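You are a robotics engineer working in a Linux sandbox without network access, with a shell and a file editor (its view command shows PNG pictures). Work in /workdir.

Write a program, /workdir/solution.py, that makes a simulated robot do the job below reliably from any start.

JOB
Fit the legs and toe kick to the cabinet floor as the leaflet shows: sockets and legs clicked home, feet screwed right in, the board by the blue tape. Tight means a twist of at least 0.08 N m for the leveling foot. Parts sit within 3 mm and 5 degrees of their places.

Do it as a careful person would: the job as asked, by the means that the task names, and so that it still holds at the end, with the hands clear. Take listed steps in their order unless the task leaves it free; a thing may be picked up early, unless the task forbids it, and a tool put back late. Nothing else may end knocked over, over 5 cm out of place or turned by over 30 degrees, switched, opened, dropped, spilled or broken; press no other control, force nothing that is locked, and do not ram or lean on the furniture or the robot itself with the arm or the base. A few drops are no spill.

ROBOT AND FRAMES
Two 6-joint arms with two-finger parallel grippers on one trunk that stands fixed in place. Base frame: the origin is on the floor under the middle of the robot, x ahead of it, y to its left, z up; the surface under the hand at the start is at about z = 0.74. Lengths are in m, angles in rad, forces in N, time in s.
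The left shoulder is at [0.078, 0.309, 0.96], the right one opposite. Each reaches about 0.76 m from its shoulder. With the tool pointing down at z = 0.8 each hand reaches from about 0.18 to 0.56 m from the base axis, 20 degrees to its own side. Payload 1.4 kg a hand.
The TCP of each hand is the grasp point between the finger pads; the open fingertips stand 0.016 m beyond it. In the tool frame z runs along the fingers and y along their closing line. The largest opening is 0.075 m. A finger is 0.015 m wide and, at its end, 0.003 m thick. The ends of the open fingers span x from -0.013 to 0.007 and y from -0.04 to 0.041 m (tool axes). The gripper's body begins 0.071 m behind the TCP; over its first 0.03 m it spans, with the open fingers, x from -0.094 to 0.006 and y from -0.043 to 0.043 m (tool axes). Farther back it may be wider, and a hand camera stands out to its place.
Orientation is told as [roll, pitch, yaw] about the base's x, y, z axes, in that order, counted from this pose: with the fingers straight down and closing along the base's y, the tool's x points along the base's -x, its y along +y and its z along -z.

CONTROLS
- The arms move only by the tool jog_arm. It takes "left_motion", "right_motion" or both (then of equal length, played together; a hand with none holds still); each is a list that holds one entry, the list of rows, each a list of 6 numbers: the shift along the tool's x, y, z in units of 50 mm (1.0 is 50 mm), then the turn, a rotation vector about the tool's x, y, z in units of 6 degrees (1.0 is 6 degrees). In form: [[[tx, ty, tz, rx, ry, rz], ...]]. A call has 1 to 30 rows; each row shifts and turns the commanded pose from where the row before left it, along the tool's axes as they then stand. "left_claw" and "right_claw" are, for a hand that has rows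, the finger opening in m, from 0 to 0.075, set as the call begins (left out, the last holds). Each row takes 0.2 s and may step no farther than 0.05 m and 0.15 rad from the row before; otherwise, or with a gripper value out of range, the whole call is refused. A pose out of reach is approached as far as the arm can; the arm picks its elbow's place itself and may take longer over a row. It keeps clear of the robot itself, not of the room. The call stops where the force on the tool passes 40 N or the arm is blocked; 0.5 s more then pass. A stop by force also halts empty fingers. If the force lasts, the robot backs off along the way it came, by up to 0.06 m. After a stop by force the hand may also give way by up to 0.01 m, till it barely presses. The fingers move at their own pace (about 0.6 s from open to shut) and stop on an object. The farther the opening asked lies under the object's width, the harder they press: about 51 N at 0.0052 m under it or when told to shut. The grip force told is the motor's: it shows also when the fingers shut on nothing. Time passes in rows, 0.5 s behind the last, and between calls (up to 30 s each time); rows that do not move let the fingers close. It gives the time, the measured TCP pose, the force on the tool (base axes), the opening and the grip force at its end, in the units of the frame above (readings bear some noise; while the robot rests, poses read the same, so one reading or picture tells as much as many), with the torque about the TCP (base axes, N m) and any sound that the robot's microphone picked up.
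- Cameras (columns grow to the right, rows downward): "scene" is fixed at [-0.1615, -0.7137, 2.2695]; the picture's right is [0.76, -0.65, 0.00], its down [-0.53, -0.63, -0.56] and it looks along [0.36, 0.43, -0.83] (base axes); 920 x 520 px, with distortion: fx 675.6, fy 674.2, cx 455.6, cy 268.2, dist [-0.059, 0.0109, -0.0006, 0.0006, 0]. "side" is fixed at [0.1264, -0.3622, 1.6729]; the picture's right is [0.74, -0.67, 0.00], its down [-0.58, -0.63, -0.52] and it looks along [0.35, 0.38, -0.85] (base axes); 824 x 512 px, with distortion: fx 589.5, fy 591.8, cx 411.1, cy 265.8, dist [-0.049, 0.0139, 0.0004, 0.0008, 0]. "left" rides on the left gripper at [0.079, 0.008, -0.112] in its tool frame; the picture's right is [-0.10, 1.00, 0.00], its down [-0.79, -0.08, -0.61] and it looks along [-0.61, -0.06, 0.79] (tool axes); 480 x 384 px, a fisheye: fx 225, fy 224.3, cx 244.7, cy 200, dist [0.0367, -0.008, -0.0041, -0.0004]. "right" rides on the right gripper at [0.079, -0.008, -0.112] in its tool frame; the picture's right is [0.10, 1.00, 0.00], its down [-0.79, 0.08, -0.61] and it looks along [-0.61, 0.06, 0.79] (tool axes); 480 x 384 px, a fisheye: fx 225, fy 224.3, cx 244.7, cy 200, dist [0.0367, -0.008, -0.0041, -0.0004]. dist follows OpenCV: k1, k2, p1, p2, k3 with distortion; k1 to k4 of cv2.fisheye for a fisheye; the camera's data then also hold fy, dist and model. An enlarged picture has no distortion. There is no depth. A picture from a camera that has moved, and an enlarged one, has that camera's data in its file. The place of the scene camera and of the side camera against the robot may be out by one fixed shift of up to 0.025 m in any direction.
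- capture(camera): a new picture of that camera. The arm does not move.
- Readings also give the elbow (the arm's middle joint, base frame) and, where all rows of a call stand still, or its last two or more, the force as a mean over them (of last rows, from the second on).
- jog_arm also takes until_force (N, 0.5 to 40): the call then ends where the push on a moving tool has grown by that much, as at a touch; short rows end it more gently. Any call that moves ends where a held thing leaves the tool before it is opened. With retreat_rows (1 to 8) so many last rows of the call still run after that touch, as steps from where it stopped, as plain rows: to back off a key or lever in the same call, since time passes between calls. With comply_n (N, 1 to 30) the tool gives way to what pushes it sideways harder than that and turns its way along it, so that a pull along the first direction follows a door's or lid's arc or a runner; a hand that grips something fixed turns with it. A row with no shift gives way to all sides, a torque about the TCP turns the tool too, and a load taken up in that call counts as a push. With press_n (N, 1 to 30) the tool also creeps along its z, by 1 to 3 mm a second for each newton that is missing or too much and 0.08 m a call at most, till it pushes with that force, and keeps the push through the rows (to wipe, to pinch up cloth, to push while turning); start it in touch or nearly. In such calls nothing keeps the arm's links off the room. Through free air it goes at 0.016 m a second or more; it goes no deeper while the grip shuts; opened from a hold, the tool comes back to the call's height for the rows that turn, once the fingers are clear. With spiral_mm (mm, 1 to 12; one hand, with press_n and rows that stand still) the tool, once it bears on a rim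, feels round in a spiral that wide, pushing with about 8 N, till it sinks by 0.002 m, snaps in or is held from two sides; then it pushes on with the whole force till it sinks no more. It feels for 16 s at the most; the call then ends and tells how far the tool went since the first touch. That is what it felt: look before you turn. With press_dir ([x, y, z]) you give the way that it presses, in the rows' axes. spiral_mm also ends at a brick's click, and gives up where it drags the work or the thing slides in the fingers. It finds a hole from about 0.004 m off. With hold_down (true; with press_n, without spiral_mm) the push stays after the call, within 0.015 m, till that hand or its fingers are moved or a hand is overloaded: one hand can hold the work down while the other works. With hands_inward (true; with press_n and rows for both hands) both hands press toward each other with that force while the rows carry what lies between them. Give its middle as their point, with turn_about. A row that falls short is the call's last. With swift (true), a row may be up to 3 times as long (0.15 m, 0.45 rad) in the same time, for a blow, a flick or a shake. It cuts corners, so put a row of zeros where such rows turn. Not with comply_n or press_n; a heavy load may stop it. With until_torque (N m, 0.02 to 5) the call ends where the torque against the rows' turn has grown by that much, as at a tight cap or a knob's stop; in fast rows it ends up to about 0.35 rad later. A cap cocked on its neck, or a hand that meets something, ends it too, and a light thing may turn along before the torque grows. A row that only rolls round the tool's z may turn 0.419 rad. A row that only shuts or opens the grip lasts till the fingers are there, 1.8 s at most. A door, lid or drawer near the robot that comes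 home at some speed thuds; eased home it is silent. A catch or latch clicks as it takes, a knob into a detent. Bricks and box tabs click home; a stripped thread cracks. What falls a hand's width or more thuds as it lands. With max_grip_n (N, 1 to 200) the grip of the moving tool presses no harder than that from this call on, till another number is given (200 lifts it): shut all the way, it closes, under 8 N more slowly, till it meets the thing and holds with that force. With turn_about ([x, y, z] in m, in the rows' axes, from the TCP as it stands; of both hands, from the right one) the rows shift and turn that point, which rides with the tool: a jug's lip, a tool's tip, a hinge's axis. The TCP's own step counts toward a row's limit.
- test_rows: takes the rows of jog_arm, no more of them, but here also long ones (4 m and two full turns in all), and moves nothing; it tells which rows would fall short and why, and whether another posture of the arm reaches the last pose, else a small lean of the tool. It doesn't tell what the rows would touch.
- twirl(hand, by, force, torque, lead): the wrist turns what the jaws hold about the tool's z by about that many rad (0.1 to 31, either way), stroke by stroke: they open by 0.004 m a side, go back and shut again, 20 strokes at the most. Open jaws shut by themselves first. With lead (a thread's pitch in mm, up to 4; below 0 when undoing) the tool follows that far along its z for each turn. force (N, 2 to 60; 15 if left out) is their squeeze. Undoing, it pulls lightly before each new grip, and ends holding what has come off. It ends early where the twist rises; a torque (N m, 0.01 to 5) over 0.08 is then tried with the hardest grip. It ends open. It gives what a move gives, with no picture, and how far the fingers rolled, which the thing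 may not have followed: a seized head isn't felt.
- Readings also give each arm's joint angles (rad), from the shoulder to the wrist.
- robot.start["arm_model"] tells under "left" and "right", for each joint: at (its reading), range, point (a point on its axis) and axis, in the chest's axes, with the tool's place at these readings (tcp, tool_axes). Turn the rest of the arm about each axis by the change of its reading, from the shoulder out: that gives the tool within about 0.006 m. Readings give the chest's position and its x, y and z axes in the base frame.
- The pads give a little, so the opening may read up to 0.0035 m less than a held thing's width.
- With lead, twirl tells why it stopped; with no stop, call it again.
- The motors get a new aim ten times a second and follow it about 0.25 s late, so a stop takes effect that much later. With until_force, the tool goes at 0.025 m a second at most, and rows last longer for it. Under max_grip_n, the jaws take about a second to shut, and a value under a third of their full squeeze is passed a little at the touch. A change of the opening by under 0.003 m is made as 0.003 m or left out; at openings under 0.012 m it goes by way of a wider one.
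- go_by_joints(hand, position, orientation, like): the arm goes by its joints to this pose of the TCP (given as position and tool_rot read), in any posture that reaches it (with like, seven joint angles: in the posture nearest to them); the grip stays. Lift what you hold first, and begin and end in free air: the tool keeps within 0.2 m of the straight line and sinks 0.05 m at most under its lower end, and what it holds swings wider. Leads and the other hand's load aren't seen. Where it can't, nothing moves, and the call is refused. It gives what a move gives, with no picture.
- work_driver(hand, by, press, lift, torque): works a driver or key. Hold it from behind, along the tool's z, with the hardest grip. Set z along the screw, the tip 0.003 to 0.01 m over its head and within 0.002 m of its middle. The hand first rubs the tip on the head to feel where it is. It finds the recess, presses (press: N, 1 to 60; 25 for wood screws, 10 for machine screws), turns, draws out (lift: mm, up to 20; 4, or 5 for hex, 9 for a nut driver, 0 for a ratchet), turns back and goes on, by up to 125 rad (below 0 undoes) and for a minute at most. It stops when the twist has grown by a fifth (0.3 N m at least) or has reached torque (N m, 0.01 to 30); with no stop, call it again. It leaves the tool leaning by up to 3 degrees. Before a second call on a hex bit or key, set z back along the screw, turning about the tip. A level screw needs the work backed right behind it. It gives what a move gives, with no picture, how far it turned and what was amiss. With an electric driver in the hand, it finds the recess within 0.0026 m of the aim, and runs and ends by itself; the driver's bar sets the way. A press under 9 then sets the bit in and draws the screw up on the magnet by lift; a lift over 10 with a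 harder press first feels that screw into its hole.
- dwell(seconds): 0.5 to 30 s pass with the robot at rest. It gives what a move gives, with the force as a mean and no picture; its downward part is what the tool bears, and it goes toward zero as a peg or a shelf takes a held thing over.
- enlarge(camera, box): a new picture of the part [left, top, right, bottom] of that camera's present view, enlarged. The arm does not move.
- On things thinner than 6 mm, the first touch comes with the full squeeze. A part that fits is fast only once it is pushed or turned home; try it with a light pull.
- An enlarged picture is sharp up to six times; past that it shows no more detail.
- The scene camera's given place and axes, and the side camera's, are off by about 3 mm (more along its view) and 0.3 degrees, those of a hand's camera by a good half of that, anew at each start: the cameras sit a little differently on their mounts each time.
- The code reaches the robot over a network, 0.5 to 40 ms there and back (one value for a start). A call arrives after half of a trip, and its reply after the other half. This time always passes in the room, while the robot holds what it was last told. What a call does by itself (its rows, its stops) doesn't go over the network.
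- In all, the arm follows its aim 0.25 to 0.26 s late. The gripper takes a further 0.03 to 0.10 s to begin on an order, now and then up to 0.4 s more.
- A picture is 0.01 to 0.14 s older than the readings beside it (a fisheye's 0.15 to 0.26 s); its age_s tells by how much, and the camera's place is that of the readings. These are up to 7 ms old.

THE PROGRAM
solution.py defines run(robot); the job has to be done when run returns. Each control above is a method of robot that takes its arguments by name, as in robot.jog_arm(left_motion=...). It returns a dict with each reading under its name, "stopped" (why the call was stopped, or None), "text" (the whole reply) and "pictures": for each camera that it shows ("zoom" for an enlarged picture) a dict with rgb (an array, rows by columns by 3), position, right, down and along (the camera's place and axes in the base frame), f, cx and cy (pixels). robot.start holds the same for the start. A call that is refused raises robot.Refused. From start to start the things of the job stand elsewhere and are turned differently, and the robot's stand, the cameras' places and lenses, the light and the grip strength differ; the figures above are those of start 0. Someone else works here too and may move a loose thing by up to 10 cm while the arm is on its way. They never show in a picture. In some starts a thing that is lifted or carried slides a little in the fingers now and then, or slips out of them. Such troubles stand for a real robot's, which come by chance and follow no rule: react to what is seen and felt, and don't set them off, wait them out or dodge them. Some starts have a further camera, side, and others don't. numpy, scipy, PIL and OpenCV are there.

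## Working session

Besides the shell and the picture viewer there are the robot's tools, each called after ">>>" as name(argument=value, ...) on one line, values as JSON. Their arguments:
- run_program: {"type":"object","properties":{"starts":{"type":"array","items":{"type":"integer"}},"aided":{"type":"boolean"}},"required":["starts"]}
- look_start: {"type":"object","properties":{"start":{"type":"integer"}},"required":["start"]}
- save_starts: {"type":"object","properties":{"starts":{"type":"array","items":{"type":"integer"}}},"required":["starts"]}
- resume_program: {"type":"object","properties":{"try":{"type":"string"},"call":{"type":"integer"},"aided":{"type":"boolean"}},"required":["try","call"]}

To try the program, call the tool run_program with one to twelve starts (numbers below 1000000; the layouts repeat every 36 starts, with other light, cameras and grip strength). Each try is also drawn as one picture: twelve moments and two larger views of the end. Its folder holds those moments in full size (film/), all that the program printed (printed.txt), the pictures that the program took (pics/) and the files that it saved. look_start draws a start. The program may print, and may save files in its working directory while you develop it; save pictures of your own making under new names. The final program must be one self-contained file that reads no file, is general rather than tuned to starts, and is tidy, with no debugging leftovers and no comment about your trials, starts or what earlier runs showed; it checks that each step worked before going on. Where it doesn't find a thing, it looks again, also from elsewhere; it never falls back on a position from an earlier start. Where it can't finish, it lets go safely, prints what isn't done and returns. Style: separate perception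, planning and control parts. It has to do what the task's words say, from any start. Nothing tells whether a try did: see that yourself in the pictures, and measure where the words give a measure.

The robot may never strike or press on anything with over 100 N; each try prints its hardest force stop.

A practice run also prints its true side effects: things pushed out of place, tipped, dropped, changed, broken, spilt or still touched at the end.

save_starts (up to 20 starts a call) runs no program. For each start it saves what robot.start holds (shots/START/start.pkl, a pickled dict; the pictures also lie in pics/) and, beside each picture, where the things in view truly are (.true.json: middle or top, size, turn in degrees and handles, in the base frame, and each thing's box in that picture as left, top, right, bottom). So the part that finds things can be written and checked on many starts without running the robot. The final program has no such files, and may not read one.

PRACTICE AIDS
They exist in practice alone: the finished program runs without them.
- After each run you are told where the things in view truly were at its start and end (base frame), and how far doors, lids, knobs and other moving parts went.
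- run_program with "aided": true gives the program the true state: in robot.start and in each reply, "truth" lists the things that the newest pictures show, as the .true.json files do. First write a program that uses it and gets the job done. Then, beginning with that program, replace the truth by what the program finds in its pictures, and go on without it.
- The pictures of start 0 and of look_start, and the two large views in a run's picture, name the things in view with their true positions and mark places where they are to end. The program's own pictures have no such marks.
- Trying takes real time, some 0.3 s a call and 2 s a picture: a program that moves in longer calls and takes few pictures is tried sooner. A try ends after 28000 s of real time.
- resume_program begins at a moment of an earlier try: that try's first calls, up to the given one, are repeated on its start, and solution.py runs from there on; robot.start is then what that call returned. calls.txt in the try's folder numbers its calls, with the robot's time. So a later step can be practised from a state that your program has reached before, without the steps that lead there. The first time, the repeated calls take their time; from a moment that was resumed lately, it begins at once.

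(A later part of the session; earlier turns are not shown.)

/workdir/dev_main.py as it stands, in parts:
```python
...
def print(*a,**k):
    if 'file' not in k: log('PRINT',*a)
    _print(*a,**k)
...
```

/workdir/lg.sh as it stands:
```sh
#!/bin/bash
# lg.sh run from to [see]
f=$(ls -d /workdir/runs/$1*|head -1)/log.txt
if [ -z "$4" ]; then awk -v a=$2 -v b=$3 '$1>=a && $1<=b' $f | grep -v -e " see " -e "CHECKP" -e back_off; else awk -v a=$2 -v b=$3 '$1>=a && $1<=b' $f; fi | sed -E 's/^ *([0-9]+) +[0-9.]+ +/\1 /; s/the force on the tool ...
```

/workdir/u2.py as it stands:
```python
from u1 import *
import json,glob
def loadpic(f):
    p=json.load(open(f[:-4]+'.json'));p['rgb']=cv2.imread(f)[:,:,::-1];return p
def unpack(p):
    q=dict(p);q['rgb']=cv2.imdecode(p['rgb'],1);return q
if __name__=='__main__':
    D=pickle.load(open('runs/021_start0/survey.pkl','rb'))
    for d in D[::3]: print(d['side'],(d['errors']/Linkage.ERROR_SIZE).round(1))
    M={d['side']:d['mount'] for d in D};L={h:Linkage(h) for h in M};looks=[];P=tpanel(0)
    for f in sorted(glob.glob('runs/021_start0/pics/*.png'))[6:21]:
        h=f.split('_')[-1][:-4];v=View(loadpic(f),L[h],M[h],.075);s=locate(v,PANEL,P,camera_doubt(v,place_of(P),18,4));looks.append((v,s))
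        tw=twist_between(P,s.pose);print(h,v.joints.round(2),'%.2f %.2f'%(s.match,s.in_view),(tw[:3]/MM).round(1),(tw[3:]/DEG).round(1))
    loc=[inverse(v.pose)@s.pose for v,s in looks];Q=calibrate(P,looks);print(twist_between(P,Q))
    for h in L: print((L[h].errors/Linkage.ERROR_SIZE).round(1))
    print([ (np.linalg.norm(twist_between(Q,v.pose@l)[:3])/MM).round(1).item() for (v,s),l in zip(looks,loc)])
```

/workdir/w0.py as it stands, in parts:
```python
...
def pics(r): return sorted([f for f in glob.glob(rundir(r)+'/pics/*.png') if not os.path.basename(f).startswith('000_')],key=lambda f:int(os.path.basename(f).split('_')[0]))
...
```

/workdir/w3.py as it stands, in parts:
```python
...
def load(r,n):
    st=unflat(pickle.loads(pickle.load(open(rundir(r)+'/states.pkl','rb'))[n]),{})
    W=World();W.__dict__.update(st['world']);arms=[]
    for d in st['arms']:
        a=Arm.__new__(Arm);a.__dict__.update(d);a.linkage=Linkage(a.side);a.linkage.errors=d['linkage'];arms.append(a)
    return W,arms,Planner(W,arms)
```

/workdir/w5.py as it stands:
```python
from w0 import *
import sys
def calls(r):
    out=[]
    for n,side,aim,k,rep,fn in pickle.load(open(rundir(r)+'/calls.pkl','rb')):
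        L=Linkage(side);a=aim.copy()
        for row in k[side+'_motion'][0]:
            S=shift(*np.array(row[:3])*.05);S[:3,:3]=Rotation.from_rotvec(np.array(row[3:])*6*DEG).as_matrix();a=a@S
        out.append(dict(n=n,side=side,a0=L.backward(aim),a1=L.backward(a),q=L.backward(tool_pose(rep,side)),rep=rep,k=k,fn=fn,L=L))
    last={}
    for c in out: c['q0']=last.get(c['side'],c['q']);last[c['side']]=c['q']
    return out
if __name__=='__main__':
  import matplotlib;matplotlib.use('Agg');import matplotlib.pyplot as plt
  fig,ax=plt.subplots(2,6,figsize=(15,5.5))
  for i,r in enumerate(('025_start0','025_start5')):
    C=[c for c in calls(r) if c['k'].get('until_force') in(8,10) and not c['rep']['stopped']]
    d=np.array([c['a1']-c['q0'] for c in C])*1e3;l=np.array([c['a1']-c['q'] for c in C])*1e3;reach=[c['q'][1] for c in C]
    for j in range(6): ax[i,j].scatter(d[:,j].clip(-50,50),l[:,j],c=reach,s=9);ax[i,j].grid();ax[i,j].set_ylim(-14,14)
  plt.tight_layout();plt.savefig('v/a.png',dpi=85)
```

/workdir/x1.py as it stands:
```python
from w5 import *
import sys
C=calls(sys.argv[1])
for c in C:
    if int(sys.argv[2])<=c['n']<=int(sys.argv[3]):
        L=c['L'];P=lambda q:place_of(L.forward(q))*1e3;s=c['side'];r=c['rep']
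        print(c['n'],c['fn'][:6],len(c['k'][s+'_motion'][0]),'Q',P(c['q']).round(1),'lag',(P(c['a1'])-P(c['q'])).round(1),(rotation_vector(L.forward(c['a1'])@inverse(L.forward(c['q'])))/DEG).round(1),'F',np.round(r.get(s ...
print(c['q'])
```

```bash
cd /workdir; ./lg.sh 029_start0 1255 1320 1; echo; ./lg.sh 029_start4 1260 1300 1;
```

```text
1257 stroke > 1155 tw 0.28 add 0.26
1258 grip > w 49.6
1259 swing > @96 F[3. -1. 20.] T[-0.14 0.21 0.3 ]
1260 swing > @108 F[3. 0. 20.] T[-0.05 0.2 0.28]
1261 swing > @120 F[1. 0. 16.] T[-0.07 0.19 0.31]
1264 stroke > 1275 tw 0.31 add 0.26
1265 see #555 panel m0.78 d0.78 v0.42 [-1.0 -0.4 -0.8][-0.0 0.3 -0.1]
1266 see #556 foot m0.83 d0.83 v1.00 [-1.1 -0.5 0.7][0.2 -0.6 -0.0]
1266 foot_height > h 0.9 off[0.1 -2.1] T:f(-0 -0 81 t1 y-50) s(-0 1 9 t1 y160) l(-0 1 45 t1 y114)
1266 miss > @0 [0.8 0.3 -1.5][-0.1 0.0 0.2]
1267 CHECKPOINT board
1267 take_board left board@[675.1 138.0 784.9]/0 c6.7 lean20 al20 final
1269 see #557 board m0.78 d0.78 v0.42 [0.4 -0.3 -2.1][-0.2 0.3 -0.2]
1271 see #558 board m0.83 d0.83 v0.35 [0.6 -0.7 -0.3][-0.7 0.1 -0.3]
1271 close_in > [1.1 0.8 1.1][0.5 -0.1 0.4]
1272 grip > w 23.9
1273 ! 12 (left hand): the held thing left the tool; the commanded | None 
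1274 grip > w 14.1
1275 see #559 board m0.65 d0.65 v0.33 [-7.9 -0.0 -5.2][-0.4 -2.2 -0.4]
1275 see #559 board m0.41 d0.36 v0.56 [-19.6 2.4 24.0][49.0 24.5 29.2]
1275 insert_board left
1275 PRINT Setback: the board sits awry in the hand.
1275 back_off left
1278 ! 6 (left hand): the held thing left the tool; the commanded p | None 
1278 back_off right
1280 check_panel
1282 see #560 panel m0.99 d0.99 v0.75 [0.0 -2.4 0.3][0.2 -0.0 -0.3]
1282 put_aside left
1282 set_down left
1287 PRINT Setback: the board slipped out of the hand.
1287 back_off left
1289 back_off right
1291 check_panel
1293 see #561 panel m1.00 d1.00 v0.75 [-0.2 0.9 0.6][-0.2 0.1 0.2]
1293 CHECKPOINT board
1293 find_board
1295 see #562 board m0.89 d0.89 v0.99 [12.5 23.3 0.2][-0.1 -0.5 0.6]
1295 take_board left board@[676.1 138.5 784.2]/1 c6.9 lean20 al20 final
1297 see #563 board m0.76 d0.76 v0.42 [0.2 -0.2 -1.7][-0.1 0.3 -0.0]
1299 see #564 board m0.91 d0.91 v0.33 [-0.6 -0.2 0.9][-0.2 -0.1 -0.3]
1299 close_in > [1.4 0.8 0.7][0.1 -0.4 0.1]
1300 grip > w 23.5
1302 grip > w 18.5
1302 PRINT Setback: the board slipped out of the hand.
1302 back_off left
1304 back_off right
1306 check_panel
1309 see #565 panel m1.00 d1.00 v0.74 [-0.6 -1.5 0.4][-0.1 -0.0 -0.4]
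1309 CHECKPOINT board
1309 find_board
1311 see #566 board m0.89 d0.89 v0.99 [12.9 27.3 0.7][-0.0 -0.5 0.8]
1311 take_board left board@[675.9 139.7 784.7]/0 c7.0 lean20 al20 final
1313 see #567 board m0.73 d0.73 v0.42 [0.9 -0.2 -1.9][-0.1 0.2 0.1]
1315 see #568 board m0.89 d0.89 v0.32 [-1.9 0.2 0.6][0.2 0.0 -0.1]
1317 see #569 board m0.86 d0.86 v0.35 [0.2 -0.3 0.5][-0.4 -0.1 -0.3]
1317 close_in > [0.4 -0.5 -1.2][0.0 0.1 0.4]
1318 grip > w 23.9
1320 grip > w 16.2
1320 PRINT Setback: the board slipped out of the hand.
1320 CHECKPOINT end

1263 go > 30.1/12N wig d 30.2 off[0.2 -1.3 0.0][-0.4 0.1 -0.2] F[-0. 1. 15.] T[ 0.35 0.04 -0.1 ] cam[1.2 -2.6 -13.6][-1.0 3.1 0.8]
1265 go > 30.2/12N d 30.2 off[0.2 -1.3 0.0][-0.4 0.1 -0.2] F[-1. 1. 15.] T[ 0.33 0.07 -0.08] cam[1.2 -2.5 -13.3][-1.0 3.0 0.8]
1266 go > 30.2/5N d 30.1 off[-0.5 -2.1 0.0][-0.7 0.2 -0.3] F[1. 0. 7.] T[ 0.2 0.04 -0.02]
1268 go > 30.1/10N d 30.1 off[0.4 -1.1 0.0][-0.5 0.1 -0.3] F[-2. 1. 12.] T[ 0.26 0.05 -0.04] cam[1.0 -2.8 -13.6][-1.0 3.0 0.8]
1270 go > 30.1/15N d 30.0 off[0.6 -0.9 0.0][-0.4 0.0 -0.2] F[-1. 1. 17.] T[ 0.34 0.06 -0.11] cam[0.7 -3.2 -13.9][-1.1 3.1 0.7]
1272 go > 30.0/17N d 29.9 off[0.9 -0.4 0.0][-0.4 0.2 -0.3] F[-1. 0. 20.] T[ 0.39 0.08 -0.03] cam[0.3 -3.7 -14.1][-1.1 3.2 0.7]
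1274 go > 29.9/17N d 29.9 off[0.9 -0.4 0.0][-0.4 0.2 -0.3] F[-0. 0. 20.] T[ 0.43 0.07 -0.07] cam[0.3 -3.6 -14.2][-1.1 3.2 0.8]
1278 go > 29.9/12N wig d 30.0 off[0.6 -0.1 0.0][-0.3 0.2 -0.3] F[-2. 1. 14.] T[ 0.3 0. -0.01] cam[1.2 -2.9 -13.7][-1.0 3.0 0.8]
1280 go > 30.0/12N d 30.1 off[0.6 -0.3 0.0][-0.3 0.2 -0.3] F[-2. 1. 14.] T[0.28 0.02 0. ] cam[1.2 -2.6 -13.8][-1.0 3.1 0.8]
1281 go > 30.1/5N d 30.1 off[-0.1 -1.4 0.0][-0.6 0.1 -0.2] F[-3. 2. 5.] T[-0.08 0.07 0.02]
1283 go > 30.1/10N d 30.1 off[0.2 -0.3 0.0][-0.4 0.0 -0.1] F[0. 1. 11.] T[ 0.31 0.02 -0.07] cam[1.1 -2.7 -13.9][-1.0 3.0 0.8]
1285 go > 30.1/15N d 30.1 off[0.6 0.0 0.0][-0.4 -0.2 -0.2] F[2. 1. 20.] T[ 0.51 0.14 -0.12] cam[0.7 -2.9 -13.9][-1.1 3.1 0.8]
1287 go > 30.1/20N d 30.8 off[-0.2 1.4 -0.0][-0.3 0.1 -0.1] F[2. 0. 23.] T[ 0.51 0.12 -0.07] cam[1.5 -4.4 -13.6][-1.2 3.0 0.7]
1289 go > 30.8/20N d 30.8 off[0.2 1.0 -0.0][-0.4 0.1 -0.1] F[-0. 1. 24.] T[ 0.53 0.11 -0.06] cam[1.2 -3.8 -13.5][-1.2 3.1 0.8]
1290 see #565 panel m0.99 d0.99 v0.27 [-1.2 6.5 2.4][1.2 -1.6 -0.6]
1291 see #566 panel m0.94 d0.94 v0.48 [-1.2 -5.3 -8.4][-0.2 2.3 -0.3]
1291 see #566 board m0.74 d0.74 v0.56 [0.0 7.0 0.2][4.4 -1.0 -0.5]
1292 see #567 panel m0.89 d0.89 v0.27 [-0.3 3.3 3.6][0.1 -0.7 0.7]
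1292 see #567 board m0.68 d0.68 v0.22 [-1.5 -1.9 3.1][-0.1 -0.8 -0.0]
1292 gauge_board > [-0.2 0.4 -0.7][-0.8 -0.1 0.0] F[-0. 1. 24.] T:board[-0.2 116.6 52.0] t1 y0
1292 let_go left 0.0300
1296 CHECKPOINT end
```

```bash
cd /workdir; ./lg.sh 029_start0 305 353 1
```

```text
307 see #153 panel m0.82 d0.82 v0.37 [0.4 0.1 0.5][-0.1 -0.1 0.1]
308 see #154 clip m0.82 d0.82 v0.83 [0.8 0.4 1.4][0.2 0.4 3.0]
308 CHECKPOINT leg right tape-side
311 see #156 leg m0.85 d0.70 v1.00 [23.0 5.2 -10.3][3.2 1.7 5.1]
314 see #158 leg m0.97 d0.97 v1.00 [-3.1 -0.2 3.5][1.6 0.2 0.4]
317 see #160 leg m0.98 d0.93 v1.00 [-0.9 1.4 2.4][0.8 -0.9 0.1]
317 take left leg@[538.4 458.8 781.2]/0 c2.0 lean36 al36 final
319 see #161 leg m0.95 d0.83 v0.87 [0.4 -1.5 0.6][0.1 -0.7 -0.1]
321 see #162 leg m0.90 d0.77 v0.88 [-0.9 0.3 0.7][-0.1 0.1 0.0]
321 close_in > [0.5 1.0 0.1][0.2 0.4 0.2]
322 grip > w 30.4
324 see #163 leg m0.92 d0.78 v0.68 [0.1 0.4 -0.5][-0.1 -0.8 -0.1]
324 insert left right tape-side 0.5000
326 see #164 leg m0.74 d0.68 v0.57 [0.1 -0.9 -0.1][0.3 0.3 -0.0]
326 see #164 leg m0.75 d0.63 v0.56 [-0.3 -0.7 -0.2][-0.4 -0.9 0.0]
328 see #165 panel m0.81 d0.81 v0.26 [-0.0 -3.8 0.7][-0.6 -0.0 -0.0]
329 see #166 leg m0.77 d0.77 v0.60 [0.1 -0.2 -1.0][2.1 2.5 -0.5]
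329 see #166 leg m0.76 d0.76 v0.61 [0.3 -0.3 -1.1][2.1 2.5 -0.4]
329 see #166 socket m0.85 d0.82 v0.61 [0.1 0.0 0.1][-0.2 -0.6 0.0]
329 gauge > [-2.7 4.3 43.5][1.2 1.3 -0.0] rl0.7 T:c(-1 12 20 t0 y3) s(1 -0 9 t0 y24) l(-3 -2 88 t1 y-43)
331 see #167 panel m0.81 d0.81 v0.26 [0.7 -0.2 1.0][-0.2 -0.1 -0.1]
332 see #168 leg m0.73 d0.73 v0.52 [0.3 -0.1 -0.9][1.8 2.1 -0.3]
332 see #168 leg m0.84 d0.76 v0.54 [0.8 -0.3 9.7][-3.6 -3.6 -1.5]
332 see #168 socket m0.80 d0.80 v0.61 [0.2 -0.0 -0.0][-0.1 -0.7 0.0]
332 gauge > [1.5 -0.1 35.5][-3.2 -3.0 0.0] rl0.7 T:c(-1 12 20 t0 y3) s(1 -0 9 t0 y24) l(-2 -1 70 t0 y-43)
334 see #169 panel m0.81 d0.81 v0.26 [-0.4 0.4 -0.7][0.1 0.1 -0.0]
335 see #170 leg m0.67 d0.57 v0.53 [-0.3 0.2 -0.3][-0.0 -0.1 -0.0]
335 see #170 leg m0.65 d0.65 v0.52 [-1.7 1.2 6.8][-1.5 -2.3 -0.1]
335 see #170 socket m0.86 d0.81 v0.60 [0.2 -0.0 -0.1][-0.2 -0.7 0.0]
335 gauge > [2.2 -1.3 35.9][-0.6 -0.7 0.0] rl0.7 T:c(-1 12 20 t0 y3) s(1 -0 9 t0 y24) l(1 -0 71 t3 y-43)
337 see #171 panel m0.81 d0.81 v0.26 [-0.1 0.1 0.2][0.1 0.0 -0.0]
338 see #172 leg m0.72 d0.68 v0.50 [0.8 -0.2 7.7][0.3 1.2 0.1]
338 see #172 leg m0.70 d0.66 v0.52 [1.0 -0.2 7.8][0.1 1.2 0.2]
338 see #172 socket m0.84 d0.84 v0.60 [0.3 0.1 -0.0][-0.4 -0.6 0.0]
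338 gauge > [2.7 -2.2 30.2][-0.3 -0.9 0.0] rl0.7 T:c(-1 12 20 t0 y3) s(1 -0 9 t0 y24) l(2 1 65 t3 y-43)
340 see #173 panel m0.81 d0.81 v0.27 [0.2 1.1 -0.3][-0.1 0.1 0.2]
341 see #174 leg m0.73 d0.68 v0.51 [0.2 -0.1 8.1][0.8 1.4 0.1]
341 see #174 leg m0.68 d0.63 v0.51 [-0.2 0.1 8.2][0.9 1.3 -0.0]
341 see #174 socket m0.85 d0.84 v0.61 [0.2 0.1 -0.1][-0.4 -0.6 0.0]
341 gauge > [2.2 -1.8 38.5][0.6 0.7 -0.0] rl0.7 T:c(-1 12 20 t0 y3) s(1 -0 9 t0 y24) l(2 1 65 t3 y-43)
343 see #175 panel m0.81 d0.81 v0.26 [0.0 0.5 0.2][0.0 -0.0 0.0]
344 see #176 leg m0.79 d0.79 v0.47 [1.8 0.3 0.3][2.2 10.6 9.0]
344 see #176 leg m0.76 d0.76 v0.45 [2.1 0.1 0.1][1.8 11.1 10.8]
344 see #176 socket m0.84 d0.83 v0.59 [0.2 0.1 -0.0][-0.4 -0.7 0.0]
344 gauge > [-3.7 -0.5 31.5][1.3 10.2 -0.2] rl0.8 T:c(-1 12 20 t0 y3) s(1 -0 9 t0 y24) l(1 -0 57 t2 y-43)
346 see #177 panel m0.81 d0.81 v0.25 [-0.2 -0.3 -0.2][0.1 -0.1 0.0]
347 see #178 leg m0.65 d0.65 v0.46 [-1.2 0.3 -15.0][3.3 4.7 -0.2]
347 see #178 leg m0.73 d0.73 v0.50 [0.7 -0.7 -15.3][7.2 2.4 -7.2]
347 see #178 socket m0.84 d0.66 v0.48 [0.1 0.0 -0.1][-0.1 -0.1 0.0]
347 gauge > [-9.6 2.2 16.2][2.2 5.4 -0.0] rl0.1 T:c(-1 12 20 t0 y2) s(1 -0 9 t0 y24) l(-0 -5 57 t8 y-42)
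348 !force 
349 see #179 panel m0.81 d0.81 v0.25 [-0.4 -1.0 0.7][-0.1 -0.1 -0.0]
350 see #180 leg m0.67 d0.67 v0.47 [0.5 -0.4 0.3][0.6 -0.2 -0.0]
350 see #180 leg m0.70 d0.70 v0.50 [1.9 -1.1 0.2][4.3 -2.7 -0.1]
350 see #180 socket m0.84 d0.68 v0.47 [0.1 -0.1 -0.2][-0.1 -0.2 0.0]
350 gauge > [-10.2 2.1 17.5][1.3 4.1 -0.0] rl0.3 T:c(-1 11 21 t2 y2) s(1 -0 9 t2 y24) l(-0 -7 59 t10 y-42)
352 see #181 panel m0.80 d0.80 v0.22 [0.1 -0.3 -0.5][0.0 0.0 -0.0]
353 see #182 leg m0.62 d0.62 v0.57 [-0.1 0.3 0.0][1.1 -0.5 0.0]
353 see #182 leg m0.68 d0.68 v0.59 [2.0 -1.4 0.0][4.1 -2.4 0.1]
353 see #182 socket m0.86 d0.68 v0.61 [0.1 -0.0 0.3][-0.1 -0.5 -0.0]
353 gauge > [2.2 2.5 30.2][4.1 -1.9 0.1] rl0.5 T:c(-1 11 21 t1 y2) s(1 -0 9 t1 y24) l(1 -0 72 t14 y-42)
```

```bash
cd /workdir; python w0.py 029_start0 "[163,164,166,168,170,172,174,176,178]" 3 420
```

```text
(no output)
```

View /workdir/v/a.png

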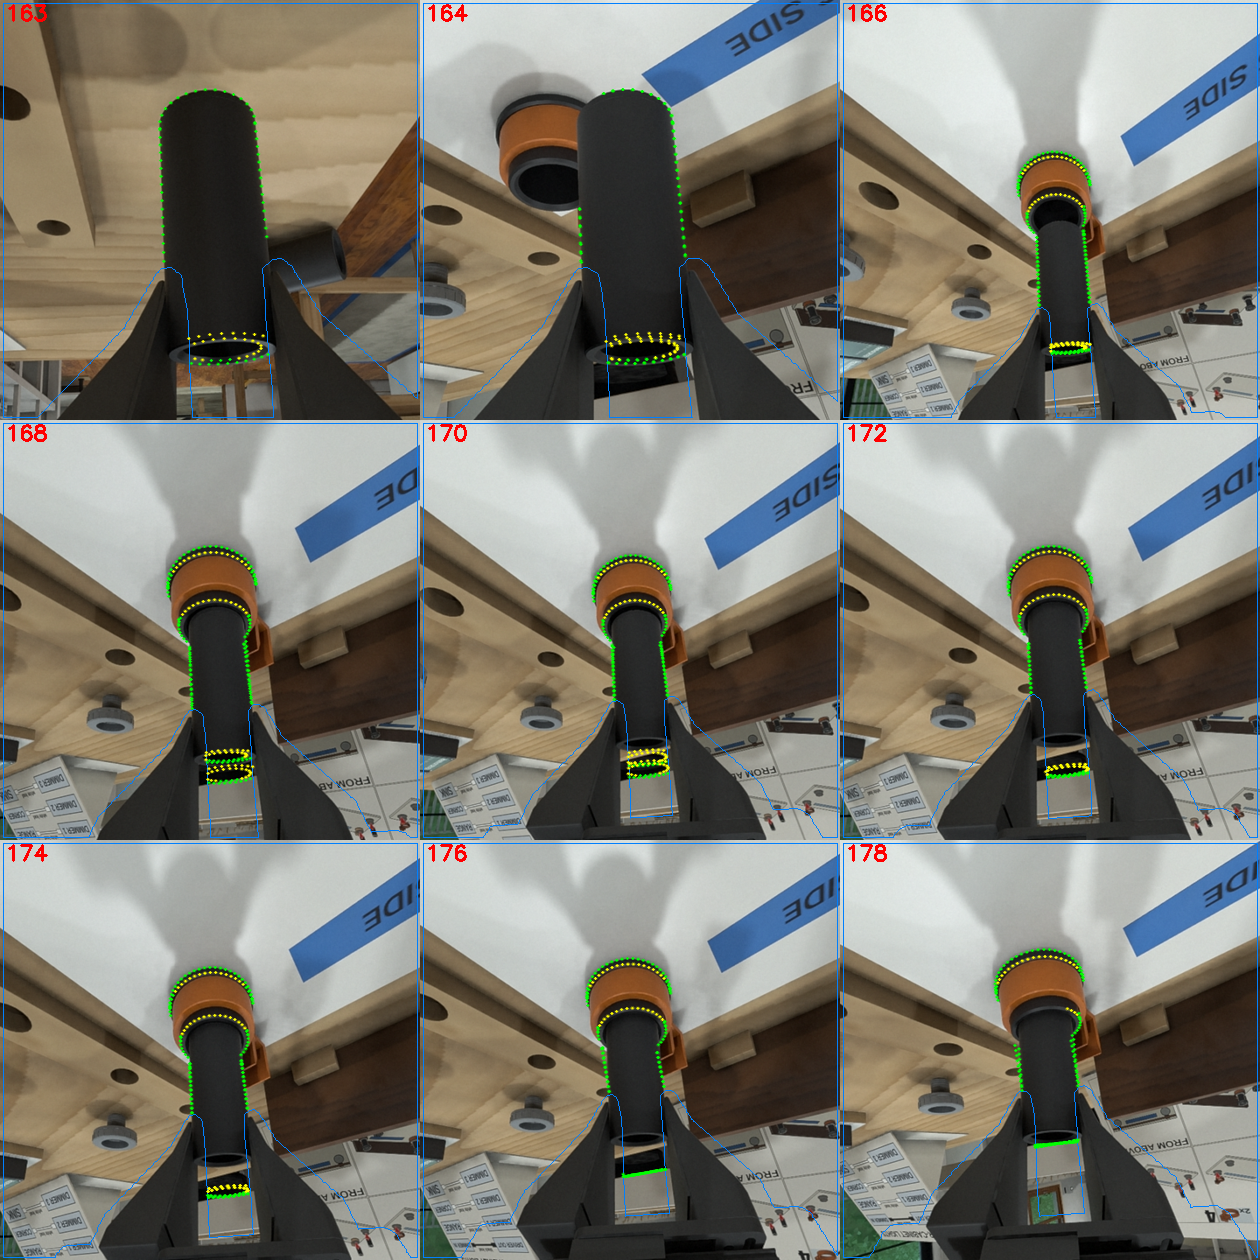

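```bash
cd /workdir; python x1.py 029_start0 1268 1320 | cut -c1-170; ls runs/029_start0/film; python w0.py 029_start0 "[557,558,559,562,564,569]" 3 400
```

```text
1268 travel 18 Q [665.2 141.2 858.3] lag [ 2.1 -0.3 -1.4] [-0.9 -0.1  0.2] F [-6.  1.  0.] T [0.0, 0.02, -0.01] w59.6 
1270 steer 11 Q [669.4 141.3 813. ] lag [ 0.4 -0.9 -2.2] [-0.6 -0.1  0.1] F [-1.  0.  1.] T [0.05, 0.02, 0.05] w59.6 
1272 grip 5 Q [663.7 139.1 810.4] lag [6.1 1.3 0.4] [ 0.4 -1.9  0.2] F [-1.  0.  1.] T [-0.05, 0.31, -0.01] w23.9 
1273 glide 12 Q [665.  140.8 838.1] lag [ 4.9 -0.4  2.7] [-0.5 -1.4  0.1] F [ 0.  0. -0.] T [0.05, 0.07, 0.02] w15.3 S
1274 grip 5 Q [661.3 139.  838.7] lag [ 3.7  1.8 -0.6] [ 0.7 -0.9  0.3] F [1. 1. 3.] T [0.06, 0.25, 0.04] w14.1 
1276 glide 1 Q [658.6 137.8 839.1] lag [ 3.1  0.3 -2.6] [ 0.6 -0.8  0.3] F [2. 2. 5.] T [0.13, 0.26, 0.0] w13.7 
1277 glide 1 Q [656.2 137.6 839.6] lag [ 2.8 -0.7 -2.7] [ 0.2 -0.7  0.3] F [-2.  1.  4.] T [0.06, 0.22, -0.05] w13.2 
1278 glide 10 Q [661.  138.1 866.1] lag [-1.8 -1.2 15.8] [-0.6 -0.  -0.4] F [ 1. -1. -0.] T [0.03, 0.0, -0.01] w0.0 S
1279 glide 1 Q [ 189.7 -506.8 1010.4] lag [2.9 2.3 4.2] [0.  0.  0.2] F [-1. -1.  1.] T [0.03, 0.03, 0.0] w71.0 
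1280 glide 1 Q [ 189.3 -504.4 1007.8] lag [2.5 1.8 4.2] [ 0.  -0.1 -0. ] F [-0.  0. -1.] T [0.01, -0.02, 0.04] w71.0 
1281 travel 25 Q [ 357.1   35.8 1023.8] lag [ 3.4 -0.3  2.1] [-0.3  0.4 -0.1] F [-3. -3. -2.] T [0.02, -0.02, -0.01] w75.0 
1283 travel 25 Q [ 189.2 -509.3 1012. ] lag [2.9 3.6 5.5] [-0.4 -0.   0.3] F [ 0. -2.  1.] T [0.03, 0.03, -0.04] w75.0 
1284 travel 30 Q [455.9 109.  919.1] lag [-2.   0.3 -2.1] [ 0.1  0.2 -0.2] F [-4.  3. -0.] T [-0.03, 0.04, -0.02] w0.0 
1285 travel 30 Q [392.5 113.9 874.5] lag [-0.7  1.1 -1.7] [ 0.4  0.3 -0.4] F [ 1. -1.  1.] T [-0.02, -0.03, 0.01] w0.0 
1286 travel 30 Q [360.8 120.4 853.8] lag [ 1.1 -0.5  0.3] [ 0.2 -0.1 -0.3] F [-1.  1. -0.] T [-0.06, 0.01, 0.02] w0.0 
1287 travel 3 Q [360.4 119.7 854.2] lag [ 0.8  0.1 -0.5] [ 0.3 -0.1 -0.1] F [ 1. -1. -0.] T [0.0, 0.02, 0.04] w0.0 
1288 glide 1 Q [360.2 119.2 852.7] lag [ 0.6 -0.4 -0.7] [-0.3 -0.2 -0.2] F [ 2. -2. -0.] T [0.0, 0.01, 0.03] w0.0 
1289 glide 1 Q [359.7 119.1 851.2] lag [ 0.9 -0.8 -0.7] [-0.3 -0.   0.1] F [ 2. -2. -0.] T [0.06, -0.01, -0.01] w0.0 
1290 glide 1 Q [ 188.3 -508.  1009.3] lag [3.  2.9 4.3] [ 0.1 -0.   0.4] F [-0.  1.  0.] T [0.02, 0.05, 0.01] w75.0 
1291 glide 1 Q [ 188.2 -506.1 1006. ] lag [2.2 2.3 4.9] [-0.  -0.1  0.1] F [ 0. -0.  0.] T [-0.01, -0.03, 0.05] w75.0 
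1292 travel 21 Q [ 348.6  165.3 1027. ] lag [ 0.9 -0.2 -0.5] [-0.2 -0.2  0.2] F [ 2. -1.  2.] T [-0.01, 0.02, -0.01] w75.0 
1294 travel 8 Q [ 499.5  165.7 1001.2] lag [ 2.  -1.5 -0.3] [ 0.  -0.2  0. ] F [-1.  0. -1.] T [0.03, 0.07, 0.02] w75.0 
1296 travel 18 Q [666.7 142.  856.8] lag [ 1.7 -0.5 -0.5] [-0.6 -0.2  0.1] F [-2. -0.  0.] T [-0.01, 0.05, -0.01] w60.1 
1298 steer 10 Q [669.3 142.2 813.6] lag [ 1.  -1.3 -2.1] [-0.4  0.3  0.2] F [-4. -0.  1.] T [0.07, -0.03, -0.01] w60.1 
1300 grip 5 Q [663.4 139.5 812. ] lag [ 6.9  1.4 -0.5] [ 0.9 -1.7  0.4] F [-2.  1.  1.] T [0.01, 0.19, 0.04] w23.5 
1301 glide 12 Q [661.7 143.3 828.3] lag [ 8.7 -2.4 13.2] [-0.8 -2.8 -0.5] F [ 1. -1. -5.] T [-0.03, 0.1, 0.03] w19.3 
1302 grip 5 Q [661.5 143.4 828.7] lag [ 8.9 -2.5 12.8] [-0.7 -3.3 -0.9] F [ 3. -1. -7.] T [-0.22, 1.0, -0.41] w18.5 
1303 glide 3 Q [660.8 143.6 826.9] lag [ 1.7 -1.5 -0.3] [-0.4  0.  -0. ] F [ 8. -1.  1.] T [0.6, 1.03, -0.41] w18.3 
1304 glide 1 Q [660.8 143.3 826.2] lag [ 1.  -1.  -1.4] [-0.4 -0.2  0.3] F [1. 1. 1.] T [0.38, 0.95, -0.42] w18.3 
1305 glide 1 Q [ 188.  -503.3 1002.9] lag [2.3 1.4 4.7] [-0.   0.1  0.2] F [0. 0. 0.] T [-0.01, 0.0, 0.03] w75.0 
1306 glide 1 Q [ 187.3 -501.2 1000.3] lag [2.8 2.1 4.2] [ 0.1 -0.   0.3] F [ 1. -2.  1.] T [0.0, 0.0, -0.01] w75.0 
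1307 travel 30 Q [ 351.6  165.3 1027.6] lag [-2.3  0.5 -1.1] [ 0.5  0.1 -0.4] F [ 2. -1.  2.] T [-0.01, -0.02, 0.0] w74.5 
1308 travel 1 Q [ 351.6  165.3 1027.6] lag [-2.3  0.5 -1.1] [ 0.5  0.1 -0.4] F [ 2. -1.  1.] T [-0.03, -0.01, -0.01] w74.5 
1310 travel 8 Q [ 500.5  162.9 1002.1] lag [ 0.6 -0.7 -1.1] [ 0.  -0.3 -0.1] F [-3.  1. -2.] T [0.02, 0.04, 0.01] w74.5 
1312 travel 18 Q [667.  145.7 858.6] lag [ 1.2 -3.  -1.9] [-0.3  0.2  0.1] F [-4.  0.  1.] T [0.01, -0.03, 0.01] w59.4 
1314 steer 11 Q [670.  142.2 812.4] lag [ 0.2 -2.5 -2.1] [-0.3 -0.  -0.1] F [-1. -0.  1.] T [0.06, 0.01, -0.01] w59.4 
1316 steer 6 Q [667.7 142.1 812.1] lag [-0.3 -1.9 -1.3] [ 0.1 -0.  -0.2] F [0. 0. 1.] T [0.03, 0.02, 0.0] w59.4 
1318 grip 5 Q [663.1 140.9 810.9] lag [ 4.3 -0.7 -0.1] [ 0.6 -1.5 -0.1] F [-1.  0.  1.] T [0.16, 0.48, 0.01] w23.9 
1319 glide 12 Q [661.8 144.  832.9] lag [ 5.7 -3.9  7.8] [-0.5 -1.9 -0.1] F [-1. -0. -3.] T [-0.04, 0.08, 0.05] w17.6 
1320 grip 5 Q [659.6 143.5 833.7] lag [ 7.9 -3.4  7. ] [-0.2 -2.5 -0.2] F [ 5. -0. -2.] T [0.11, 0.72, -0.27] w16.2 
[0.0999 1.1611 0.8073 0.7109 1.2357 1.6795]
00_0s.png
01_52s.png
02_105s.png
03_174s.png
04_277s.png
05_429s.png
06_665s.png
07_828s.png
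08_1022s.png
09_1260s.png
10_1553s.png
11_1904s.png
```

View /workdir/v/a.png

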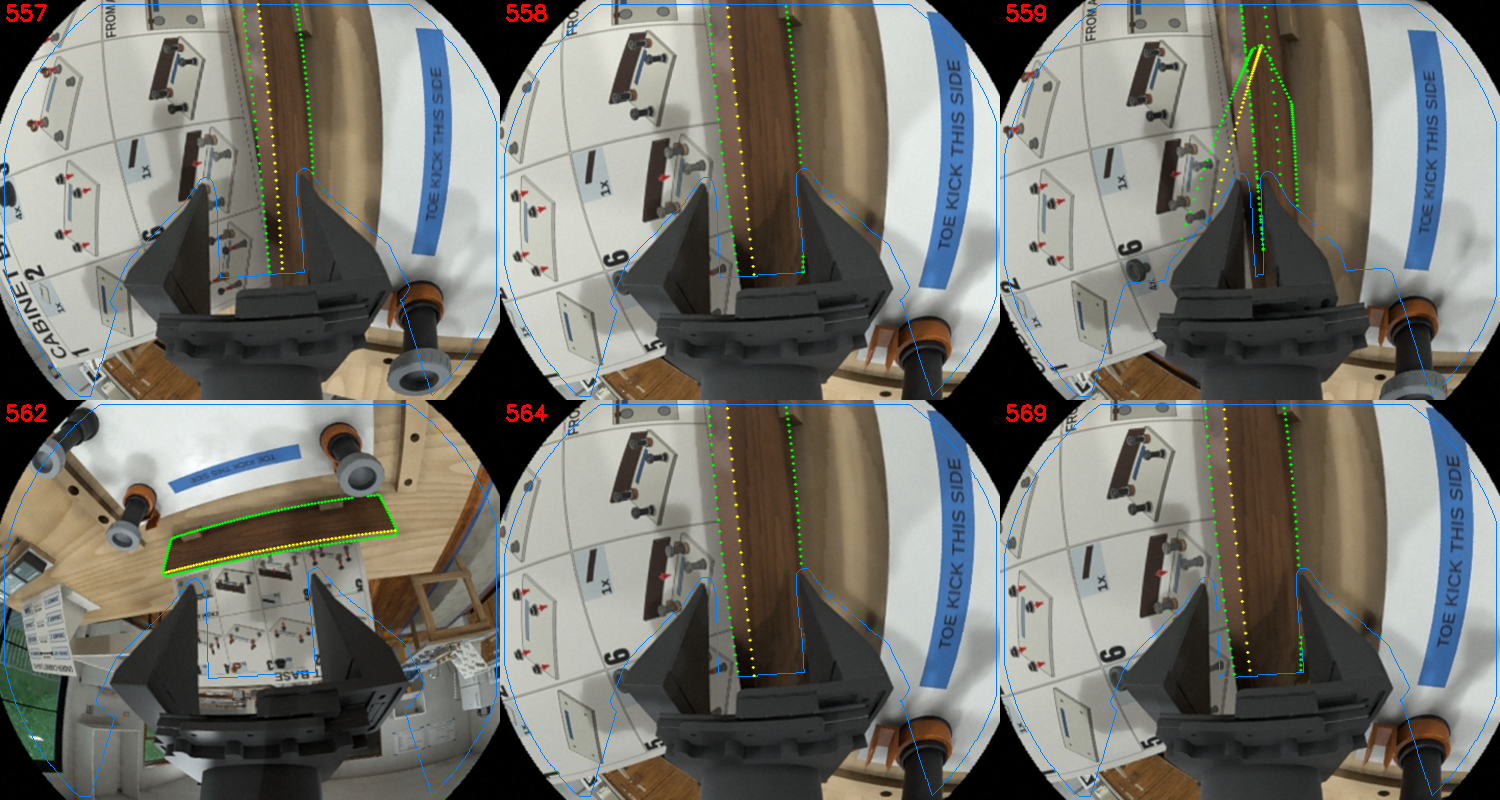

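```bash
cd /workdir; ls shots | tr '\n' ' '; ls shots/0 shots/0/pics; python - <<'E'
import json,glob
t=json.load(open(glob.glob('/workdir/shots/0/pics/*scene*.true.json')[0]))
T=t['things'] if isinstance(t,dict) else t
for x in T:
    if 'socket' not in x['name'] and 'leg' not in x['name'] and 'foot' not in x['name']: print({k:v for k,v in x.items() if k!='box'})
E
grep -n -A14 "take_board" runs/029_start3/log.txt | cut -c1-150; grep -n -A14 "take_board" runs/029_start4/log.txt | cut -c1-150
```

```text
0 1 10 108 11 12 13 14 15 16 17 18 19 2 20 21 22 23 24 25 26 27 28 29 3 30 31 32 33 34 35 36 37 4 5 6 7 72 8 9 shots/0:
pics
start.pkl

shots/0/pics:
000_left.json
000_left.png
000_left.true.json
000_right.json
000_right.png
000_right.true.json
000_scene.json
000_scene.png
000_scene.true.json
000_side.json
000_side.png
000_side.true.json
{'name': 'cabinet floor', 'centre': [0.462, 0.115, 0.749], 'size': [0.41, 0.27, 0.018], 'yaw': -92.0, 'tilt': 0, 'foot_top_z': [0.74, 0.758]}
{'name': 'toe kick clip', 'centre': [0.339, -0.234, 0.755], 'size': [0.051, 0.074, 0.03], 'yaw': -5.0, 'tilt': 0, 'foot_top_z': [0.74, 0.77]}
{'name': 'toe kick clip', 'centre': [0.486, -0.354, 0.755], 'size': [0.051, 0.074, 0.03], 'yaw': -69.0, 'tilt': 0, 'foot_top_z': [0.74, 0.77]}
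{'name': 'toe kick board', 'centre': [0.667, 0.138, 0.784], 'size': [0.41, 0.012, 0.088], 'yaw': -90.0, 'tilt': 0, 'foot_top_z': [0.74, 0.828]}
1222:1288 1812.4 take_board left board@[561.9 70.1 782.9]/0 c1.2 lean10 al10 final
1223-1290 1818.4       see #559 board m0.67 d0.67 v0.61 [-1.3 -0.4 2.9][-0.1 -2.5 -0.3]
1224-1292 1821.3       see #560 board m0.58 d0.58 v0.51 [3.4 1.0 -2.1][1.0 -5.1 0.5]
1225-1294 1823.6       see #561 board m0.56 d0.56 v0.48 [4.9 1.3 -1.0][1.5 -5.3 0.6]
1226-1294 1823.6     close_in > [-1.9 0.0 0.2][-1.3 5.7 -0.8]
1227-1295 1827.9     grip > w 18.8
1228-1297 1832.5     grip > w 13.0
1229-1298 1832.5       see #562 board m0.78 d0.78 v0.25 [2.9 0.2 -4.3][0.8 -0.7 -0.0]
1230-1298 1832.5       see #562 board m0.82 d0.82 v0.28 [5.5 0.2 -13.3][2.0 -1.0 0.0]
1231-1298 1832.5 insert_board left
1232-1301 1840.3     post_watcher > [396.7 0.3 326.3]
1233-1302 1840.3       see #564 cabinet floor m0.83 d0.83 v0.37 [-0.1 -2.5 2.8][0.0 -0.3 -0.7]
1234-1303 1840.3       see #565 cabinet floor m0.94 d0.94 v0.61 [-1.2 1.5 -4.3][-0.2 0.3 0.7]
1235-1303 1840.3       see #565 board m0.81 d0.77 v0.64 [-0.5 -3.6 -23.1][4.4 2.4 0.2]
1236-1304 1840.3       see #566 cabinet floor m0.75 d0.75 v0.37 [1.1 -1.7 3.4][0.1 0.1 -0.5]
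1103:1196 1698.4 take_board left board@[581.1 172.5 784.1]/1 c1.0 lean10 al10 final
1104-1198 1703.2       see #516 board m0.61 d0.61 v0.52 [1.1 -0.4 1.4][-0.4 -2.5 0.0]
1105-1200 1706.2       see #517 board m0.52 d0.52 v0.41 [2.2 0.2 -2.0][0.3 -1.8 0.4]
1106-1200 1706.2     close_in > [-1.1 -0.1 1.1][-0.4 1.9 -0.2]
1107-1201 1711.1     grip > w 12.1
1108-1203 1715.6     grip > w 11.7
1109-1204 1715.6       see #518 board m0.88 d0.88 v0.22 [1.7 0.2 2.9][-2.3 -1.5 -0.2]
1110-1204 1715.6 insert_board left
1111-1207 1723.2     post_watcher > [397.6 3.0 323.7]
1112-1208 1723.2       see #520 cabinet floor m0.88 d0.88 v0.32 [1.4 -3.5 3.4][-0.8 -1.0 0.2]
1113-1209 1723.2       see #521 cabinet floor m0.93 d0.93 v0.52 [-2.4 -0.0 -6.5][0.6 1.0 -0.6]
1114-1209 1723.2       see #521 board m0.84 d0.77 v0.64 [1.8 6.3 0.1][2.3 0.7 0.4]
1115-1210 1723.2       see #522 cabinet floor m0.74 d0.74 v0.39 [2.4 0.0 6.3][-0.5 -0.9 0.5]
1116-1210 1723.2       see #522 board m0.70 d0.70 v0.21 [-3.3 -5.9 5.7][-0.7 -0.4 -0.5]
1117-1210 1723.2     gauge_board > [-5.1 -2.0 37.0][-1.7 2.9 -0.1] F[ 5. -1. -3.] T:board[-6.2 116.0 88.0] t4 y0
```

```bash
cd /workdir; python - <<'E'
from w0 import *
P=pics('029_start0')
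ims=[cv2.resize(cv2.imread(P[k-1]),None,fx=2.2,fy=2.2,interpolation=cv2.INTER_CUBIC) for k in (562,)]
im=ims[0][150:480,250:950]
im2=cv2.imread(P[164-1]);im2=cv2.resize(im2,(int(im2.shape[1]*700/im2.shape[0]),700))[200:530]
cv2.imwrite('/workdir/v/a.png',np.vstack([im,im2[:,:700]]))
E
```

```text
(no output)
```

View /workdir/v/a.png

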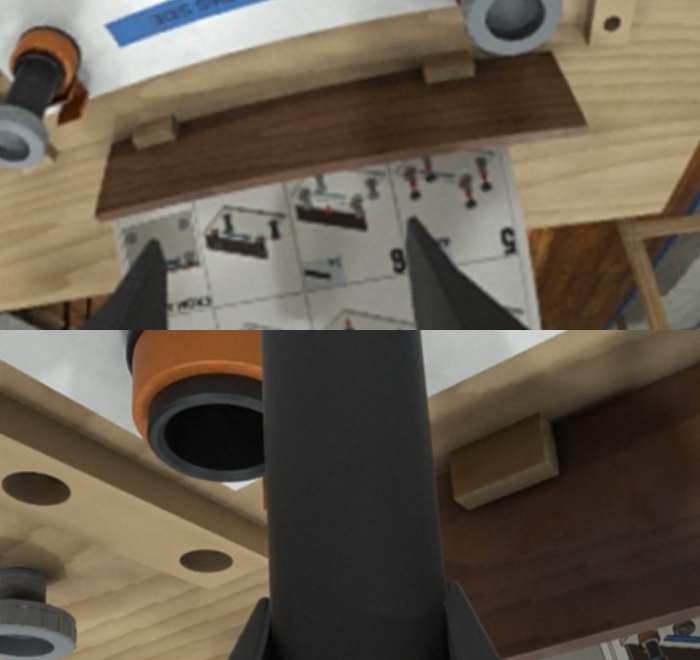

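```bash
cd /workdir; python w0.py 029_start3 "[559,560,561,562,565,566]" 3 420; ./lg.sh 029_start3 1298 1353 | cut -c1-130
```

```text
1298 insert_board left
1301 post_watcher > [396.7 0.3 326.3]
1304 gauge_board > [-0.9 13.7 16.6][1.3 4.9 0.5] F[0. 1. -2.] T:board[1.4 130.4 67.0] t5 y1
1308 gauge_board > [-7.4 11.1 28.2][3.0 2.5 1.4] F[5. -2. -2.] T:board[-5.1 124.9 81.0] t4 y1
1312 gauge_board > [-1.5 -2.9 29.8][0.7 1.5 -1.1] F[6. -2. -2.] T:board[-0.2 112.4 83.0] t1 y-1
1316 gauge_board > [0.4 -4.8 35.1][-0.3 -0.0 -0.7] F[-1. 0. -2.] T:board[0.7 111.4 88.0] t0 y-1
1320 gauge_board > [0.9 -2.4 29.7][-0.4 0.0 -0.5] F[-1. 0. -3.] T:board[0.9 113.4 83.0] t0 y0
1324 gauge_board > [-1.6 -2.4 31.6][-0.6 0.2 -0.0] F[1. -1. -3.] T:board[-1.1 113.5 85.0] t1 y0
1328 gauge_board > [0.1 0.6 32.7][-0.1 -0.2 -0.0] F[2. -1. -2.] T:board[1.1 116.3 86.0] t0 y0
1332 gauge_board > [-0.9 -0.8 28.6][-0.2 -0.1 0.2] F[5. -3. -2.] T:board[0.1 115.4 82.0] t0 y0
1336 gauge_board > [1.1 2.3 33.2][0.2 -0.4 0.2] F[-2. 1. -3.] T:board[1.3 118.3 87.0] t1 y0
1340 gauge_board > [-1.1 -1.8 29.2][-0.2 0.4 -0.1] F[4. -2. -2.] T:board[-0.0 114.4 82.0] t0 y0
1342 go > 10.2/0N d 11.1 off[-1.1 0.6 -0.0][0.2 0.4 -0.0] F[3. -2. -3.] T[ 0.02 -0.02 0. ]
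1343 go > 30.2/0N d 30.8 off[-0.5 0.2 -0.0][0.2 0.3 0.0] F[3. -2. -2.] T[0.05 0. 0.04]
1344 go > 30.8/5N d 33.6 off[-0.4 0.7 -0.0][0.1 0.3 0.1] F[3. -1. 1.] T[0.03 0.04 0. ]
1345 go > 33.6/8N d 34.3 off[0.8 0.4 0.0][0.0 0.1 0.1] F[-2. 1. 4.] T[0.03 0.08 0.03]
1346 go > 34.3/8N d 34.6 off[1.2 0.8 0.0][0.0 0.1 0.1] F[2. -1. 8.] T[0.05 0.11 0.03]
1349 gauge_board > [0.9 -1.3 -0.8][-2.0 0.1 -0.2] F[2. -1. 8.] T:board[1.1 116.3 52.0] t1 y0
1349 let_go left 0.0300
```

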